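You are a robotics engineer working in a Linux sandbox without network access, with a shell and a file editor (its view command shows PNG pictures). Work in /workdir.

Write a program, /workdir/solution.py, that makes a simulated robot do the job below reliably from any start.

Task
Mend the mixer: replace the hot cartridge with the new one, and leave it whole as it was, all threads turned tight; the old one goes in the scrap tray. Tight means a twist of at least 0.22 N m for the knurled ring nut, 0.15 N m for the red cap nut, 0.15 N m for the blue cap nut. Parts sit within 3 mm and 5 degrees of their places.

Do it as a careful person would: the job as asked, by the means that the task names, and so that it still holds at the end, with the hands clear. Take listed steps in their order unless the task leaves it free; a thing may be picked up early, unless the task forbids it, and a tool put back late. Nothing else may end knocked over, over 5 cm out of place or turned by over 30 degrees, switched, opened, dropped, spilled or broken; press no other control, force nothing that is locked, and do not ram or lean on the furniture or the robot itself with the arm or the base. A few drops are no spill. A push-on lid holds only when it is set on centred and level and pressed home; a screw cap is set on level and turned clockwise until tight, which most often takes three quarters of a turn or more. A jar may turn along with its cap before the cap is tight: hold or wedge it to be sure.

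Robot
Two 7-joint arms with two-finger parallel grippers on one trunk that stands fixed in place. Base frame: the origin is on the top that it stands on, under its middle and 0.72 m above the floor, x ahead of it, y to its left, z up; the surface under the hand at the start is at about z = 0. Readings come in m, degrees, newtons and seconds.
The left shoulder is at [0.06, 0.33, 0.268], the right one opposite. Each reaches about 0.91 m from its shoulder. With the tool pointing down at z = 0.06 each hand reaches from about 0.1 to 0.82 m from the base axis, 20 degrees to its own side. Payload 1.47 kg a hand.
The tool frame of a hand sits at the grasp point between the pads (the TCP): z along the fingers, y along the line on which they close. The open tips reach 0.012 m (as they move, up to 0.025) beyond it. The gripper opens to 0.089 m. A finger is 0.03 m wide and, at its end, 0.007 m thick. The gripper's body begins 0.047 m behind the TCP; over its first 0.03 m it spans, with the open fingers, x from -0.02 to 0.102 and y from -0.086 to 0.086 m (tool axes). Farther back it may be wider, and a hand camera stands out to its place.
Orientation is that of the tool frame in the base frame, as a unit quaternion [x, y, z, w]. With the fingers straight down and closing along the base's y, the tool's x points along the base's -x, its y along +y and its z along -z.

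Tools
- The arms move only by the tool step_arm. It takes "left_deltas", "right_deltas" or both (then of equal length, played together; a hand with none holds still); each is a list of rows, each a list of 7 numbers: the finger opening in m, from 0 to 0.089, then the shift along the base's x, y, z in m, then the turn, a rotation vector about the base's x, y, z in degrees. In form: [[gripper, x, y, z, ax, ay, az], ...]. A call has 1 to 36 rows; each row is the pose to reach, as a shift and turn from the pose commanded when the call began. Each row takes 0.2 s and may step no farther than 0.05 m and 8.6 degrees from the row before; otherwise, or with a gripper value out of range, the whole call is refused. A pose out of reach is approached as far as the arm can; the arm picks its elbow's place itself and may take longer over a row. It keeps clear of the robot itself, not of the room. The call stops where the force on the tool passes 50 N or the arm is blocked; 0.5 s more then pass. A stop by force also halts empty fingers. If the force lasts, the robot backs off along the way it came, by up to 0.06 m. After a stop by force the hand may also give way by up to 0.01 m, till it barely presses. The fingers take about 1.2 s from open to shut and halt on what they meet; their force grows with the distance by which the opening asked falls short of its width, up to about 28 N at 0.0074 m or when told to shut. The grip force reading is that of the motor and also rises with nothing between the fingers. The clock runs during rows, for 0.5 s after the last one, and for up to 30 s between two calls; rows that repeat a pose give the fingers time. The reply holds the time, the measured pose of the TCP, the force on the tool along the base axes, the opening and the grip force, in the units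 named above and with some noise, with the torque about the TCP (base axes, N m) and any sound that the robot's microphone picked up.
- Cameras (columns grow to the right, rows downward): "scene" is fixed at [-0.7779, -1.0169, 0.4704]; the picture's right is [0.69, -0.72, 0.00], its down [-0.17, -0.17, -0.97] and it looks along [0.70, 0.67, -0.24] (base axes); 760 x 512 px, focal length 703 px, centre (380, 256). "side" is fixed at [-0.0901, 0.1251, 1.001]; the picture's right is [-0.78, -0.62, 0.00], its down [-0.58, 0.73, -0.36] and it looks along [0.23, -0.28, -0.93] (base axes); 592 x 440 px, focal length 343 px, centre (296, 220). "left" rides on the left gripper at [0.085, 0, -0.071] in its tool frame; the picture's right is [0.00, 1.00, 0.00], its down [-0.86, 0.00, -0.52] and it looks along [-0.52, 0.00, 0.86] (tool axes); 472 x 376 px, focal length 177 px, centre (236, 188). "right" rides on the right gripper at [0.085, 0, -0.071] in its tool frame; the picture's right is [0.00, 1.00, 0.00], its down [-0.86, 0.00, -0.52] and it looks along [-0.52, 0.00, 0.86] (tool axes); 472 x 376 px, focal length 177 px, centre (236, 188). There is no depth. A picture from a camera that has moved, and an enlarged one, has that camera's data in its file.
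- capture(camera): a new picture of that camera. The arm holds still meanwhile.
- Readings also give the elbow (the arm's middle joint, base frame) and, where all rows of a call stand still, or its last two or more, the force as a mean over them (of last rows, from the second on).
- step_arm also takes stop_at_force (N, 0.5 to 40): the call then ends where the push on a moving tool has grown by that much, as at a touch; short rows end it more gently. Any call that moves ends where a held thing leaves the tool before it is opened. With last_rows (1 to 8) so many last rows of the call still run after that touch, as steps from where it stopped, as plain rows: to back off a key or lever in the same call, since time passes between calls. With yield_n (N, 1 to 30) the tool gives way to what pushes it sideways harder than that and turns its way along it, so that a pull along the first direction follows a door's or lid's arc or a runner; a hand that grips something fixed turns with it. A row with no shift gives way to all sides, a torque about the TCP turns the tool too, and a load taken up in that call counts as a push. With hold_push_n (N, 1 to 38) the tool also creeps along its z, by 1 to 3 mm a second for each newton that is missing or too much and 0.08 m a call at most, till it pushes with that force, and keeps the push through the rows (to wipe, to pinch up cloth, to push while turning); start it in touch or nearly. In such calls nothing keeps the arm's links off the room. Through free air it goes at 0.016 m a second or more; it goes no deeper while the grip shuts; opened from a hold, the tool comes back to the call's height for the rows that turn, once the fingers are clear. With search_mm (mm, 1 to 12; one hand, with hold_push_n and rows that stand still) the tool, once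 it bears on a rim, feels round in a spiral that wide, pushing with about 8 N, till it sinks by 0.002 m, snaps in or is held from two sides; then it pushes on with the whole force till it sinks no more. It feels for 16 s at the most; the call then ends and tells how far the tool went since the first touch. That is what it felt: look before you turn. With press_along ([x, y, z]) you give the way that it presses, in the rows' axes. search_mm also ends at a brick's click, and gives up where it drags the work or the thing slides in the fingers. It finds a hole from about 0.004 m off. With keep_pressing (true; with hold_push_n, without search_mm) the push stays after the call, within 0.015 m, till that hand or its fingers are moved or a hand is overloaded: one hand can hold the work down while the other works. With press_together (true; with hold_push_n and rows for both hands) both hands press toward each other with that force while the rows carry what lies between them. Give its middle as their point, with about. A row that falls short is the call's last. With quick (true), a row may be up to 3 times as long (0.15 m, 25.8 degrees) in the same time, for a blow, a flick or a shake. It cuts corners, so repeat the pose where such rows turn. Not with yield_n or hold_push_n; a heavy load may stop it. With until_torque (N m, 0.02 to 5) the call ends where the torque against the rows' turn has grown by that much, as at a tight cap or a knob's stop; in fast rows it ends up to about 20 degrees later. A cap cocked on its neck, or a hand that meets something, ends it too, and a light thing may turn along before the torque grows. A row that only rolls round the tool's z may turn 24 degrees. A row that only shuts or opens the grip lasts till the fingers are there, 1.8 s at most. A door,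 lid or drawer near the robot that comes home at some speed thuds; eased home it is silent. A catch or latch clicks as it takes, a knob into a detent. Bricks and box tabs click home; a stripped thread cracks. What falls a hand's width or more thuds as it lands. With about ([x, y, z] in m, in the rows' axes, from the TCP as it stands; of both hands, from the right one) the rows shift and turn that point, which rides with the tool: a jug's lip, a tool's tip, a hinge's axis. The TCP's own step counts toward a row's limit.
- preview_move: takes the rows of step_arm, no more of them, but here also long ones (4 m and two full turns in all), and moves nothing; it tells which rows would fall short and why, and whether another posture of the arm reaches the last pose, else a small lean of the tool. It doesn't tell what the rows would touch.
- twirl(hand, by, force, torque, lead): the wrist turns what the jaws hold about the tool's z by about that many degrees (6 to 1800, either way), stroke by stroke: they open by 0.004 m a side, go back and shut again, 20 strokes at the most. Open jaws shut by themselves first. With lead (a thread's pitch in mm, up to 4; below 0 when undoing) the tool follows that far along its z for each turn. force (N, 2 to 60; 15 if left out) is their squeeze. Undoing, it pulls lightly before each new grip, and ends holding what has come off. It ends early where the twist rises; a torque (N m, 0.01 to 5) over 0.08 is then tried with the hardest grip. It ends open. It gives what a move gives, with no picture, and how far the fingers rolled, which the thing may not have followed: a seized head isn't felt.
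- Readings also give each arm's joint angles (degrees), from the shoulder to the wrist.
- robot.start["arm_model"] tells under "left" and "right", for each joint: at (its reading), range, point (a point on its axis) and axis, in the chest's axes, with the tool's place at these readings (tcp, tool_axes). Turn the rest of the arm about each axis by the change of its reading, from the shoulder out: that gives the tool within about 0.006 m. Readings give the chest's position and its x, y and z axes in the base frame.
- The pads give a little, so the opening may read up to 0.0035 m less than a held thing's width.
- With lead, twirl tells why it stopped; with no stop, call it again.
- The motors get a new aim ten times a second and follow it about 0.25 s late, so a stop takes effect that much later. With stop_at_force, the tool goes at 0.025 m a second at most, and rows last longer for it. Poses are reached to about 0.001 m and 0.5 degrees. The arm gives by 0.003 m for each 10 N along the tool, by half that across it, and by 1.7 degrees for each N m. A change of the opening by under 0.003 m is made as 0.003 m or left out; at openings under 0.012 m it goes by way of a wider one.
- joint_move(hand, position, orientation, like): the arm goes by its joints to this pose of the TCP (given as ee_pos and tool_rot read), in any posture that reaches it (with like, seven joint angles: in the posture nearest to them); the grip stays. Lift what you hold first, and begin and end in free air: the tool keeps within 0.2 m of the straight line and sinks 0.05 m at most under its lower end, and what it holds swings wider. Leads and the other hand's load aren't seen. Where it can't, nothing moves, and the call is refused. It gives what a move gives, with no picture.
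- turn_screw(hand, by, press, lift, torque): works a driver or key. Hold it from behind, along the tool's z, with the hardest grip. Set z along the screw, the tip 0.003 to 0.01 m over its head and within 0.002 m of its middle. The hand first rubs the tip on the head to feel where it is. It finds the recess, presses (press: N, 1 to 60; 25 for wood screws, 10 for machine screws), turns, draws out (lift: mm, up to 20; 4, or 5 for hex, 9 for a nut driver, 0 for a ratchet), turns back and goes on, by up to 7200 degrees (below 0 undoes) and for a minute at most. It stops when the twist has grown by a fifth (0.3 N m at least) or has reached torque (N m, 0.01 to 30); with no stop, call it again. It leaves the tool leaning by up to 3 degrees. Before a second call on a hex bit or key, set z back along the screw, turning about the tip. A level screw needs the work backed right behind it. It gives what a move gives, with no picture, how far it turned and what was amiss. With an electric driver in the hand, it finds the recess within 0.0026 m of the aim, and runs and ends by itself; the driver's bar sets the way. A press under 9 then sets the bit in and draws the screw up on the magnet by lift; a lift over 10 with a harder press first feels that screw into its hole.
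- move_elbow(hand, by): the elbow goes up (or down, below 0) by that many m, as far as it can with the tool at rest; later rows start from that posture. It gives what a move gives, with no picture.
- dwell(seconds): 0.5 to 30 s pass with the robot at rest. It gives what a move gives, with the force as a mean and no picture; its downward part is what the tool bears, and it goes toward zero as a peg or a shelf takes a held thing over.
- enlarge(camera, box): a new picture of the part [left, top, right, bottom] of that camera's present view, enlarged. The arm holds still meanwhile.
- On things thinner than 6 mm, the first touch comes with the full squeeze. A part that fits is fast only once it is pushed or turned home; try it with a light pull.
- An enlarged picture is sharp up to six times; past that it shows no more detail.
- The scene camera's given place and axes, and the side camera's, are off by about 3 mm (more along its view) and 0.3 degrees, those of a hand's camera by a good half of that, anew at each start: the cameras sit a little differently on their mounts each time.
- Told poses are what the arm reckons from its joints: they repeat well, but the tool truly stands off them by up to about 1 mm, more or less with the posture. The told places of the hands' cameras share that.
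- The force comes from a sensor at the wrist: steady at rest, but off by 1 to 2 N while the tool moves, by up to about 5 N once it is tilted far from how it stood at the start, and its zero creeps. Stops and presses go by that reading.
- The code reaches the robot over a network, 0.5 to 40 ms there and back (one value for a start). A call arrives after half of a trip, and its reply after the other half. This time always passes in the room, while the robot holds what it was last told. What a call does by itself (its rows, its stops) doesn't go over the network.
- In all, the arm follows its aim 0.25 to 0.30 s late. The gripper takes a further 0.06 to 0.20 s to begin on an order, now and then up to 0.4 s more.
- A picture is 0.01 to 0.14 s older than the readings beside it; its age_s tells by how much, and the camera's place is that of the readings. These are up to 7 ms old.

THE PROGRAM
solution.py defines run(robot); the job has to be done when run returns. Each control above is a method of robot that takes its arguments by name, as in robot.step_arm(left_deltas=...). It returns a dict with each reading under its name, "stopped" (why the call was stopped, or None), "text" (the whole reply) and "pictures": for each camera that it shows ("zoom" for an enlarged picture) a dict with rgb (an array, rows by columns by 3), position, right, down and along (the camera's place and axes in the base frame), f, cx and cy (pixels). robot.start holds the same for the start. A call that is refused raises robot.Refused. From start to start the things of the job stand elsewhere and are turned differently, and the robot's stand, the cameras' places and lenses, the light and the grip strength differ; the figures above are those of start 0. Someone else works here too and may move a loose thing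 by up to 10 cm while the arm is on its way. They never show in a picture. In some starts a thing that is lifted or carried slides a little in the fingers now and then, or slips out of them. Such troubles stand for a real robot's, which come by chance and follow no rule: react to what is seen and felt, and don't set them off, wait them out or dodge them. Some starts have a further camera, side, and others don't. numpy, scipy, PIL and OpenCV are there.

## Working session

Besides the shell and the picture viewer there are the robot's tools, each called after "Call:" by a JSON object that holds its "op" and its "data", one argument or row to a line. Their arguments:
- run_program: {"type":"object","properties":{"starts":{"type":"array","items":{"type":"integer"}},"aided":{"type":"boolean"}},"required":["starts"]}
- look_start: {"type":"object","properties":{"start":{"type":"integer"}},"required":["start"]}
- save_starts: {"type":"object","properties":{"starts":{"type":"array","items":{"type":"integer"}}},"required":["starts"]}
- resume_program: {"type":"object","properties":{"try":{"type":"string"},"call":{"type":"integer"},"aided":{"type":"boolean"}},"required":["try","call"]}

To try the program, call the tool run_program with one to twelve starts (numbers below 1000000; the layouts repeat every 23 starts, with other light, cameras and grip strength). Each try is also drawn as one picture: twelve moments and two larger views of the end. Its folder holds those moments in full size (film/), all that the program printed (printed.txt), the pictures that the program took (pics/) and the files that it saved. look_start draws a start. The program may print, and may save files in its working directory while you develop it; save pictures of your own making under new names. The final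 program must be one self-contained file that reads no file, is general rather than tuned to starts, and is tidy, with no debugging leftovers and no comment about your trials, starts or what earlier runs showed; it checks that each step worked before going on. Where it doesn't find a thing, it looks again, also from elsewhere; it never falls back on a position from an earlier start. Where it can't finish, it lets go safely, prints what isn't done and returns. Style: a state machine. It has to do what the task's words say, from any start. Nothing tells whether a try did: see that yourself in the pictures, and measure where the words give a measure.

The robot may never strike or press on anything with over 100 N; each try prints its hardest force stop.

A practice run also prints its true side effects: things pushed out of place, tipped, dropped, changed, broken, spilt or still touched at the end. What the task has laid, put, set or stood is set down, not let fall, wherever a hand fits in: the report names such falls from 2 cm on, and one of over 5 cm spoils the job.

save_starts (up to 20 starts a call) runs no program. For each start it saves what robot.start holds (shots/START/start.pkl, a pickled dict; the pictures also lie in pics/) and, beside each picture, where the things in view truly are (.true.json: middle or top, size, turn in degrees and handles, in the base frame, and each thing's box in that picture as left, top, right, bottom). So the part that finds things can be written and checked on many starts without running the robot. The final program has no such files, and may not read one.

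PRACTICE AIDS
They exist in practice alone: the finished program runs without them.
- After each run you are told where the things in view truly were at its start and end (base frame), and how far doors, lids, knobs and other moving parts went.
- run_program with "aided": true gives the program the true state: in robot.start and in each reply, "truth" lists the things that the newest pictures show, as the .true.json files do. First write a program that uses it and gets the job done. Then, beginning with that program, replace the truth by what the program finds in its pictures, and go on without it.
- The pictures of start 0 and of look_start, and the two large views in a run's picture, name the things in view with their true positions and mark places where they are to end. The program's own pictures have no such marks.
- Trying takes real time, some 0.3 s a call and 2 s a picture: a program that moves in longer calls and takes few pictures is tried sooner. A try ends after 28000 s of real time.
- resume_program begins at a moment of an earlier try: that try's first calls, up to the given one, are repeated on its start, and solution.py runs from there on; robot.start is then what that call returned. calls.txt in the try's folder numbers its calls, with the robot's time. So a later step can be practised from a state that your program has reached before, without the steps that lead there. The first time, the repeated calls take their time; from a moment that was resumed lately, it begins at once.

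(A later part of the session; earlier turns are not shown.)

View /workdir/v/a.png

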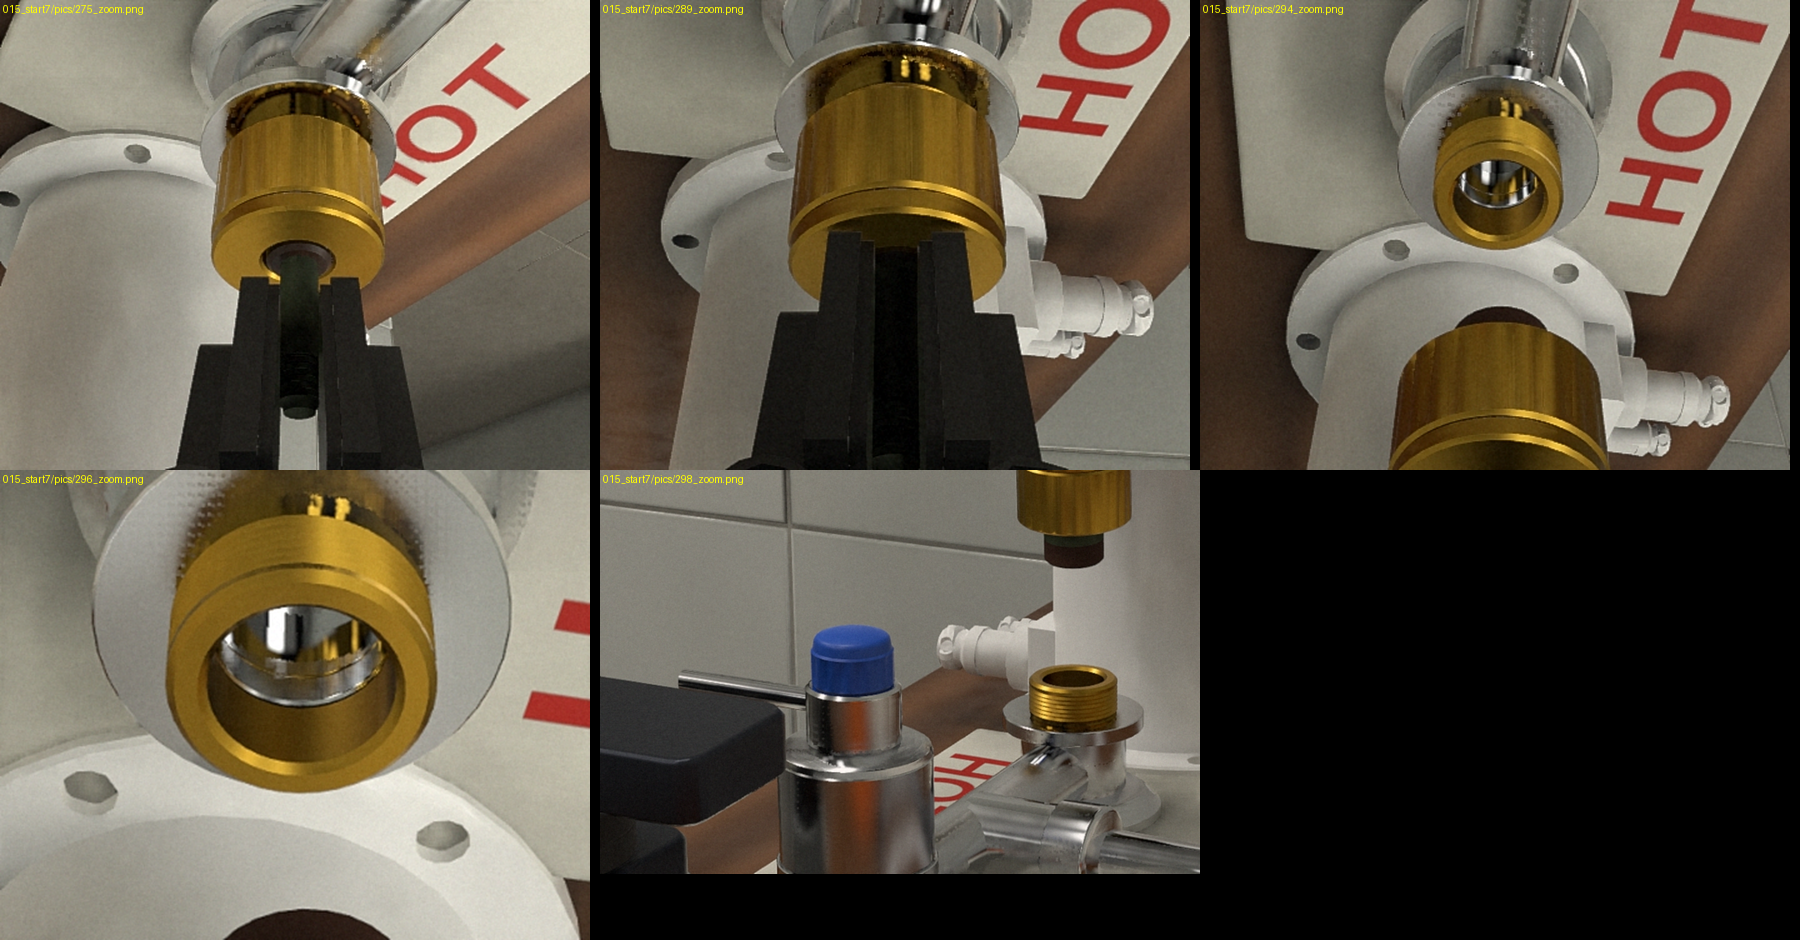

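```bash
cd /workdir && ls && cat lib.py && cat exp_base.py && cat e1.py
```

```text
e1.py
exp_base.py
geo.py
kin.py
last.sh
lib.py
mont.py
pics
pr.sh
runs
shots
solution.py
start0
summ.py
topview.py
v
import numpy as np
from scipy.spatial.transform import Rotation as Rot
np.set_printoptions(precision=4,suppress=True,linewidth=200)
def down(yaw):
    c,s=np.cos(np.radians(yaw)),np.sin(np.radians(yaw))
    return np.array([[c,s,0],[s,-c,0],[0,0,-1.]])
def quat(R): return Rot.from_matrix(R).as_quat().tolist()
def pose(r,h): return np.array(r[h+'_ee_pos']),Rot.from_quat(r[h+'_tool_rot']).as_matrix()
def rz(t): c,s=np.cos(t),np.sin(t); return np.array([[c,-s,0],[s,c,0],[0,0,1]])
def ry(t): c,s=np.cos(t),np.sin(t); return np.array([[c,0,s],[0,1,0],[-s,0,c]])
SG={'left':-1,'right':1}
OFF=np.array([[0,0,0],[0,0,0],[0,0,.293],[.0525,0,0],[-.0775,0,.3425],[0,0,0],[-.076,0,.097]])
def frames(h,q):
    q=np.radians(q);R=np.eye(3);p=np.array([.06,-.33*SG[h],.268]);F=[]
    for i in range(7):
        p=p+R@OFF[i];R=R@(rz(SG[h]*q[i]) if i%2==0 else ry(q[i]));F.append((p,R))
    F.append((p+R@[0,0,.15],R@np.diag([-1,-1,1.])))
    return F
LO=np.array([-175,-116,-175,-3,-175,-95,-175.]);HI=np.array([175,118,175,181,175,178,175.])
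def ik(h,p,R,q0,fix=None):
    q=np.array(q0,float)
    for it in range(100):
        F=frames(h,q);P,Q=F[-1]
        e=np.r_[p-P,0.3*Rot.from_matrix(R@Q.T).as_rotvec()]
        if np.abs(e).max()<1e-5: return q
        J=np.zeros((6,7))
        for i in range(7):
            a=F[i][1][:,2]*SG[h] if i%2==0 else F[i][1][:,1]
            J[:3,i]=np.cross(a,P-F[i][0]);J[3:,i]=0.3*a
        if fix is not None: J[:,fix]=0
        d=np.degrees(J.T@np.linalg.solve(J@J.T+1e-5*np.eye(6),e))
        q=np.clip(q+d*min(1,15/np.abs(d).max()),LO,HI)
    return None
def brief(r,h):
    return f"t={r['time']} p={r[h+'_ee_pos']} F={r[h+'_ft_force']} M={r[h+'_moment']} o={r[h+'_opening']} g={r[h+'_finger_force']} q={r[h+'_joint angles']} st={r['stopped']}"
def hand(yaw,tilt=0): return down(yaw)@ry(-np.radians(tilt))
def reach(w): return .012+np.sqrt(.055**2-(w/2-.009)**2)-.042
def tcp_for(T,R,w,xc=0): return np.array(T)-R@[xc,0,reach(w)]
import time
class X:
    def __init__(s,robot):
        s.b=robot;s.r=robot.start
    def call(s,name,quiet=False,**k):
        t=time.time()
        try: r=getattr(s.b,name)(**k)
        except s.b.Refused as e:
            print(name,'REFUSED',e);return None
        if 'right_ee_pos' in r: s.r=r
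        s.dt=time.time()-t
        return r
    def goq(s,h,q,n=1):
        q0=np.array(s.r[h+'_joint angles'])
        for k in range(1,n+1):
            qq=q0+(np.array(q)-q0)*k/n
            p,R=frames(h,qq)[-1]
            r=s.call('joint_move',hand=h,position=p.tolist(),orientation=quat(R),like=qq.tolist())
            if r: print('goq',brief(r,h),round(s.dt,1))
        return r
    def rows(s,h,p,R,g,step=.03,deg=7):
        p0,R0=pose(s.r,h)
        d=np.array(p)-p0;w=np.degrees(Rot.from_matrix(R@R0.T).as_rotvec())
        n=int(max(1,np.ceil(np.linalg.norm(d)/step),np.ceil(np.linalg.norm(w)/deg)))
        return [[g,*(d*k/n),*(w*k/n)] for k in range(1,n+1)]
    def go(s,h,p,R,g,step=.03,deg=7,hold=0,**k):
        rows=s.rows(h,p,R,g,step,deg);rows+=[rows[-1]]*hold
        r=s.call('step_arm',**{h+'_deltas':np.array(rows).tolist()},**k)
        if r: print('go',brief(r,h),round(s.dt,1),list(r['pictures']),s.extra(r))
        return r
    def extra(s,r):
        return [l for l in r['text'].split('\n') if not l.startswith(('left_','right_','time','chest'))]
    def rel(s,h,rows,**k):
        r=s.call('step_arm',**{h+'_deltas':np.array(rows,float).tolist()},**k)
        if r: print('rel',brief(r,h),round(s.dt,1),s.extra(r))
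        return r
    def prev(s,h,p,R,g,**k):
        r=s.call('preview_move',**{h+'_deltas':np.array(s.rows(h,p,R,g,**k)).tolist()})
        return r['text'] if r else None
    def zoom(s,cam,X,rad):
        p=s.call('capture',camera=cam)['pictures'][cam] if cam in SG else s.b.start['pictures'][cam]
        d=np.array(X)-p['position'];z=d@p['along']
        u,v=p['cx']+p['f']*d@p['right']/z, p['cy']+p['f']*d@p['down']/z
        H,W=p['rgb'].shape[:2];k=rad*p['f']/z
        return s.call('enlarge',camera=cam,box=[max(0,int(u-k*1.3)),max(0,int(v-k)),min(W,int(u+k*1.3)),min(H,int(v+k))])
import re
def scan(x,h,pts,R,g):
    p0,R0=pose(x.r,h)
    Rs=R if isinstance(R,list) else [R]*len(pts)
    rows=[[g,*(np.array(p)-p0),*np.degrees(Rot.from_matrix(R@R0.T).as_rotvec())] for p,R in zip(pts,Rs)]
    t=x.call('preview_move',**{h+'_deltas':np.array(rows).tolist()})['text']
    m=re.search(r'\(row (\d+): ([^;]*);',t)
    return (int(m.group(1))-1,m.group(2)) if m else (len(pts),'ok')
def short(w): return 'ok' if w=='ok' else 'A' if 'other arm' in w else 'B' if 'body' in w else 'J' if 'joint' in w else w[:25]
def best_ik(h,p,R,q3=0):
    out=[]
    b=np.degrees(np.arctan2(p[1]+.33*SG[h],p[0]-.06))*SG[h]
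    for q7 in (-120,0,120):
        q=ik(h,np.array(p),R,[b-q3,20,q3,100,0,60,q7],fix=2)
        if q is not None: out.append(q)
    return min(out,key=lambda q:abs(q[6])) if out else None
def lift_all(x):
    for h in SG:
        p,R=pose(x.r,h);p[2]=.42
        x.go(h,p,R,.089)
def setup(x):
    lift_all(x)
    V=[t['centre'] for t in x.b.start['truth'] if t['name']=='red cap nut'][0]
    x.goq('left',[-145,-30,0,130,0,80,150],3)
    x.goq('left',[-145,10,0,100,0,70,150],1)
    x.goq('right',best_ik('right',[.22,-.05,.35],hand(-45)))
def turn_rows(g,deg,dz=0,step=7.5,base=0,z0=0):
    n=int(np.ceil(abs(deg)/step))
    return [[g,0,0,z0+dz*k/n,0,0,base+deg*k/n] for k in range(1,n+1)]
def axis_torque(x,h,A):
    p,R=pose(x.r,h);return x.r[h+'_moment'][2]+np.cross(p-A,x.r[h+'_ft_force'])[2]
def truth(x,names=None):
    r=x.call('capture',camera='right')
    for t in r['truth']:
        if t['name'] not in('scrap','leaflet','scrap tray','blue cap nut') and not(abs(t['centre'][1]-.075)<.002 and t['centre'][0]<.07): print('   T',t['name'],t['centre'],t['size'],t['yaw'],t['tilt'])
def undo(x,V,zt,w,y0,y1,tilt,n,pitch=.001):
    h='right'
    for k in range(n):
        R=hand(y0,tilt);x.go(h,tcp_for(V+[0,0,zt],R,w),R,w+.008)
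        A=V+[0,0,zt];ab=(A-pose(x.r,h)[0]).tolist()
        rows=[[0]*7]+turn_rows(0,y1-y0,dz=.0022,step=8.5);rows+=rows[-1:]*2
        x.rel(h,rows,about=ab)
        if x.r['right_ft_force'][2]>-2.0:
            z=pose(x.r,h)[0][2]
            x.rel(h,[[0,0,0,.0015*j,0,0,0] for j in range(1,5)],stop_at_force=5)
            if not x.r['stopped'] and x.r['right_ft_force'][2]>-2.5: print('free at',k);return
            x.rel(h,[[0,0,0,-.002,0,0,0]])
        x.rel(h,[[w+.008,0,0,0,0,0,0],[w+.008,0,0,-.002,0,0,0]]+turn_rows(w+.008,y0-y1,z0=-.002,step=8.5),about=(A-pose(x.r,h)[0]).tolist())
        zt+=pitch*(y1-y0)/360
def path(x,h,pts,g,step=.035,deg=8):
    p0,R0=pose(x.r,h);p,R=p0,R0;rows=[]
    for P,Q in pts:
        P=np.array(P);w=Rot.from_matrix(Q@R.T).as_rotvec()
        n=int(max(1,np.ceil(np.linalg.norm(P-p)/step),np.ceil(np.degrees(np.linalg.norm(w))/deg)))
        for k in range(1,n+1):
            Rk=Rot.from_rotvec(w*k/n).as_matrix()@R
            rows.append([g,*(p+(P-p)*k/n-p0),*np.degrees(Rot.from_matrix(Rk@R0.T).as_rotvec())])
        p,R=P,Q
    return x.rel(h,rows)
def to_park(x,S,g,zt=.03):
    path(x,'right',[([.12,.13,.19],hand(-50,20)),([.24,-.08,.19],hand(-30,20)),([S[0],S[1],.15],hand(0,20)),([S[0],S[1],zt+.03],hand(0,20))],g)
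def to_valve(x,g,yaw):
    p,R=pose(x.r,'right');p[2]=.15
    path(x,'right',[(p,R),([.24,-.08,.19],hand(-30,20)),([.12,.13,.19],hand(-50,20)),([.08,.205,.17],hand(yaw,20))],g)
def setdown(x,w):
    x.rel('right',[[0,0,0,-.005*k,0,0,0] for k in range(1,13)],stop_at_force=3)
    x.rel('right',[[w+.012,0,0,0,0,0,0]]);
    x.rel('right',[[w+.012,0,0,.02*k,0,0,0] for k in range(1,4)])
    p,R=pose(x.r,'right');x.zoom('right',[p[0]-.008,p[1],.01],.05)
def tighten(x,V,zt,w,y0,y1,tilt,n,lim,pitch=.0015):
    h='right'
    for k in range(n):
        R=hand(y1,tilt)
        if k: x.go(h,tcp_for(V+[0,0,zt],R,w),R,w+.008)
        A=V+[0,0,zt];ab=(A-pose(x.r,h)[0]).tolist()
        rows=[[0]*7]+turn_rows(0,y0-y1,dz=-.001,step=8.5);rows+=rows[-1:]*2
        x.rel(h,rows,about=ab,until_torque=lim)
        print('  tq',k,axis_torque(x,h,A))
        if x.r['stopped']: return
        x.rel(h,[[w+.008,0,0,0,0,0,0]]+turn_rows(w+.008,y1-y0,step=8.5),about=(A-pose(x.r,h)[0]).tolist())
        if k%4==0: truth(x)
        zt-=pitch*(y1-y0)/360
def run(robot):
    x=X(robot);h='right'
    V=np.array([.065,.225,0])
    R=hand(-80,20)
    x.go(h,tcp_for(V+[0,0,.11],R,.038),R,.046)
    undo(x,V,.053,.038,-100,-55,20,40,pitch=.0015)
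    truth(x)
    pn,Rn=pose(x.r,h)
    x.rel(h,[[0,0,0,.004*k,0,0,0] for k in range(1,19)],stop_at_force=10)
    x.zoom('right',V+[0,0,.07],.05)
    truth(x)
    to_park(x,[.48,-.42],0,.04);setdown(x,.038)
    to_valve(x,.03,-80)
    x.zoom('right',V+[0,0,.06],.04)
    x.go(h,tcp_for(V+[0,0,.079],R,.008),R,.02)
    x.rel(h,[[0]*7]);x.zoom('right',V+[0,0,.07],.04)
    x.rel(h,[[0,0,0,.002*k,0,0,0] for k in range(1,4)])
    x.rel(h,[[0,0,0,.002*k,0,0,0] for k in range(1,4)])
    x.rel(h,[[0,0,0,.004*k,0,0,0] for k in range(1,15)],stop_at_force=30)
    x.zoom('right',V+[0,0,.07],.05);x.zoom('right',V+[0,0,.06],.025);truth(x)
    x.call('enlarge',camera='scene',box=[300,210,400,290])
```

```bash
cd /workdir && cat geo.py topview.py mont.py pr.sh last.sh; ls runs; ls shots/0 shots/0/pics; cat shots/0/pics/*scene*.true.json | head -150
```

```text
import json,numpy as np,cv2
from PIL import Image
def load(path):
    p=json.load(open(path.replace('.png','.json')))
    for k in('position','right','down','along'):p[k]=np.array(p[k])
    p['rgb']=np.array(Image.open(path).convert('RGB'))
    return p
def proj(p,X):
    d=np.asarray(X,float)-p['position']
    z=d@p['along']
    return np.stack([p['cx']+p['f']*(d@p['right'])/z, p['cy']+p['f']*(d@p['down'])/z],-1)
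def ray(p,u,v):
    d=p['along']+p['right']*(u-p['cx'])/p['f']+p['down']*(v-p['cy'])/p['f']
    return d/np.linalg.norm(d)
def onz(p,u,v,z):
    d=ray(p,u,v);return p['position']+d*(z-p['position'][2])/d[2]
def tri(obs):
    A=np.zeros((3,3));b=np.zeros(3)
    for p,u,v in obs:
        d=ray(p,u,v);M=np.eye(3)-np.outer(d,d);A+=M;b+=M@p['position']
    return np.linalg.solve(A,b)
from geo import *
def top(p,z=0,xr=(-.3,.9),yr=(-1.0,1.1),res=.003):
    xs=np.arange(xr[1],xr[0],-res);ys=np.arange(yr[1],yr[0],-res)
    X,Y=np.meshgrid(xs,ys,indexing='ij')
    P=np.stack([X,Y,0*X+z],-1);uv=proj(p,P).astype(np.float32)
    uv[(P-p['position'])@p['along']<0.01]=-10
    im=cv2.remap(p['rgb'],uv[...,0],uv[...,1],cv2.INTER_LINEAR)
    return im
def grid(im,xr=(-.3,.9),yr=(-1.0,1.1),res=.003,step=.1):
    for x in np.arange(np.ceil(xr[0]/step)*step,xr[1],step):
        r=int(round((xr[1]-x)/res));im[max(r-0,0):r+1,::4]=(0,255,0);cv2.putText(im,f'{x:.2f}',(0,r),0,.3,(255,255,0))
    for y in np.arange(np.ceil(yr[0]/step)*step,yr[1],step):
        c=int(round((yr[1]-y)/res));im[::4,c:c+1]=(0,255,0);cv2.putText(im,f'{y:.2f}',(c,im.shape[0]-3),0,.3,(255,255,0))
    return im
import sys,numpy as np
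from PIL import Image,ImageDraw
def montage(items,out,cols,w,h):
    rows=(len(items)+cols-1)//cols
    M=Image.new('RGB',(cols*w,rows*h))
    for k,(im,l) in enumerate(items):
        if isinstance(im,str): im=Image.open(im).convert('RGB')
        elif isinstance(im,np.ndarray): im=Image.fromarray(im)
        s=min(w/im.width,h/im.height)
        im=im.resize((int(im.width*s),int(im.height*s)),Image.LANCZOS)
        ImageDraw.Draw(im).text((3,3),str(l),fill=(255,255,0))
        M.paste(im,((k%cols)*w,(k//cols)*h))
    M.save(out)
if __name__=='__main__':
    out,cols,w,h=sys.argv[1],int(sys.argv[2]),int(sys.argv[3]),int(sys.argv[4])
    montage([(f,f[-28:]) for f in sys.argv[5:]],out,cols,w,h)
#!/bin/bash
# print last run's output, compact
d=${2:-$(/workdir/last.sh)}
sed -E 's/\["(left|right) joints allow[^"]*"\]//; s/"(left|right) joints allow[^"]*",? ?//' $d/printed.txt | cut -c1-${1:-220}
#!/bin/bash
ls -dt /workdir/runs/*/ | head -1
003_start11
003_start6
004_start1
004_start16
004_start18
004_start19
004_start24
004_start27
004_start4
004_start47
004_start7
004_start9
005_start2
006_start2
007_start2
008_start0
008_start2
009_start7
010_start7
011_start7
012_start7
013_start7
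014_start7
015_start7
shots/0:
pics
start.pkl

shots/0/pics:
000_left.json
000_left.png
000_left.true.json
000_right.json
000_right.png
000_right.true.json
000_scene.json
000_scene.png
000_scene.true.json
000_side.json
000_side.png
000_side.true.json
{"time_s": 0.0, "things": [{"name": "new cartridge", "centre": [0.063, 0.123, 0.039], "size": [0.02, 0.02, 0.078], "yaw": 151.0, "tilt": 0, "foot_top_z": [0.0, 0.078]}, {"name": "chrome shroud", "centre": [0.065, -0.075, 0.062], "size": [0.046, 0.046, 0.036], "yaw": -90.0, "tilt": 0, "foot_top_z": [0.044, 0.08], "box": [317, 294, 342, 318]}, {"name": "tap lever", "centre": [0.043, -0.075, 0.089], "size": [0.028, 0.072, 0.018], "yaw": -90.0, "tilt": 0, "foot_top_z": [0.08, 0.098], "box": [304, 286, 337, 299]}, {"name": "chrome shroud", "centre": [0.065, -0.225, 0.062], "size": [0.046, 0.046, 0.036], "yaw": -90.0, "tilt": 0, "foot_top_z": [0.044, 0.08], "box": [374, 311, 401, 338]}, {"name": "tap lever", "centre": [0.043, -0.225, 0.089], "size": [0.028, 0.072, 0.018], "yaw": -90.0, "tilt": 0, "foot_top_z": [0.08, 0.098], "box": [362, 303, 396, 318]}, {"name": "red cap nut", "centre": [0.065, -0.075, 0.106], "size": [0.024, 0.024, 0.016], "yaw": -90.0, "tilt": 0, "foot_top_z": [0.098, 0.114], "box": [323, 277, 336, 288]}, {"name": "blue cap nut", "centre": [0.065, -0.225, 0.106], "size": [0.024, 0.024, 0.016], "yaw": -90.0, "tilt": 0, "foot_top_z": [0.098, 0.114], "box": [381, 294, 395, 306]}, {"name": "scrap", "top": [0.235, -0.45, 0.004], "size": [0.124, 0.094], "yaw": -90.0}, {"name": "leaflet", "centre": [0.388, -0.09, 0.133], "size": [0.42, 0.193, 0.265], "yaw": -96.0, "tilt": 0, "foot_top_z": [0.0, 0.265], "box": [350, 178, 550, 336]}, {"name": "scrap tray", "centre": [0.235, -0.45, 0.015], "size": [0.13, 0.1, 0.03], "yaw":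 -90.0, "tilt": 0, "foot_top_z": [0.0, 0.03], "box": [507, 333, 601, 382]}]}
```

```bash
cd /workdir && ls start0/pics pics | head -30; ls runs/015_start7/pics runs/012_start7/pics runs/014_start7/pics; ls v | head -80
```

```text
pics:

start0/pics:
000_left.json
000_left.png
000_right.json
000_right.png
000_scene.json
000_scene.png
000_side.json
000_side.png
runs/012_start7/pics:
143_right.json
143_right.png
144_zoom.json
144_zoom.png
150_right.json
150_right.png
151_zoom.json
151_zoom.png
154_right.json
154_right.png
155_zoom.json
155_zoom.png
156_right.json
156_right.png
162_right.json
162_right.png
163_zoom.json
163_zoom.png
169_right.json
169_right.png
170_zoom.json
170_zoom.png
173_right.json
173_right.png
174_zoom.json
174_zoom.png
175_right.json
175_right.png
181_right.json
181_right.png
182_zoom.json
182_zoom.png
184_right.json
184_right.png
185_zoom.json
185_zoom.png
186_right.json
186_right.png
187_zoom.json
187_zoom.png

runs/014_start7/pics:
187_right.json
187_right.png
222_right.json
222_right.png
226_right.json
226_right.png
227_zoom.json
227_zoom.png
228_right.json
228_right.png

runs/015_start7/pics:
271_right.json
271_right.png
274_right.json
274_right.png
275_zoom.json
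275_zoom.png
276_right.json
276_right.png
281_right.json
281_right.png
282_zoom.json
282_zoom.png
284_right.json
284_right.png
285_zoom.json
285_zoom.png
288_right.json
288_right.png
289_zoom.json
289_zoom.png
293_right.json
293_right.png
294_zoom.json
294_zoom.png
295_right.json
295_right.png
296_zoom.json
296_zoom.png
297_right.json
297_right.png
298_zoom.json
298_zoom.png
a.png
b.png
```

View /workdir/start0/pics/000_scene.png

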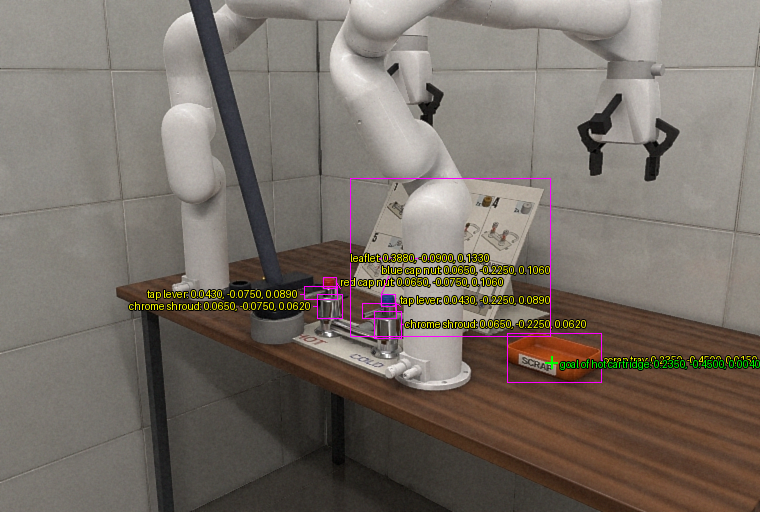

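```bash
cd /workdir && python3 mont.py v/a.png 4 472 376 runs/012_start7/pics/{143_right,144_zoom,154_right,155_zoom,162_right,163_zoom,169_right,170_zoom,181_right,182_zoom,185_zoom,187_zoom}.png; python3 mont.py v/b.png 4 472 376 runs/015_start7/pics/{271_right,275_zoom,281_right,282_zoom,284_right,285_zoom,289_zoom,293_right,294_zoom,296_zoom,298_zoom}.png; cat runs/015_start7/pics/285_zoom.json
```

```text
{"position": [0.0978, 0.1029, 0.2074], "right": [-0.9849, -0.1732, 0.002], "down": [-0.107, 0.6174, 0.7794], "along": [-0.1363, 0.7673, -0.6266], "f": 863.2, "cx": 189.8, "cy": 353.4, "age_s": 0.054}
```

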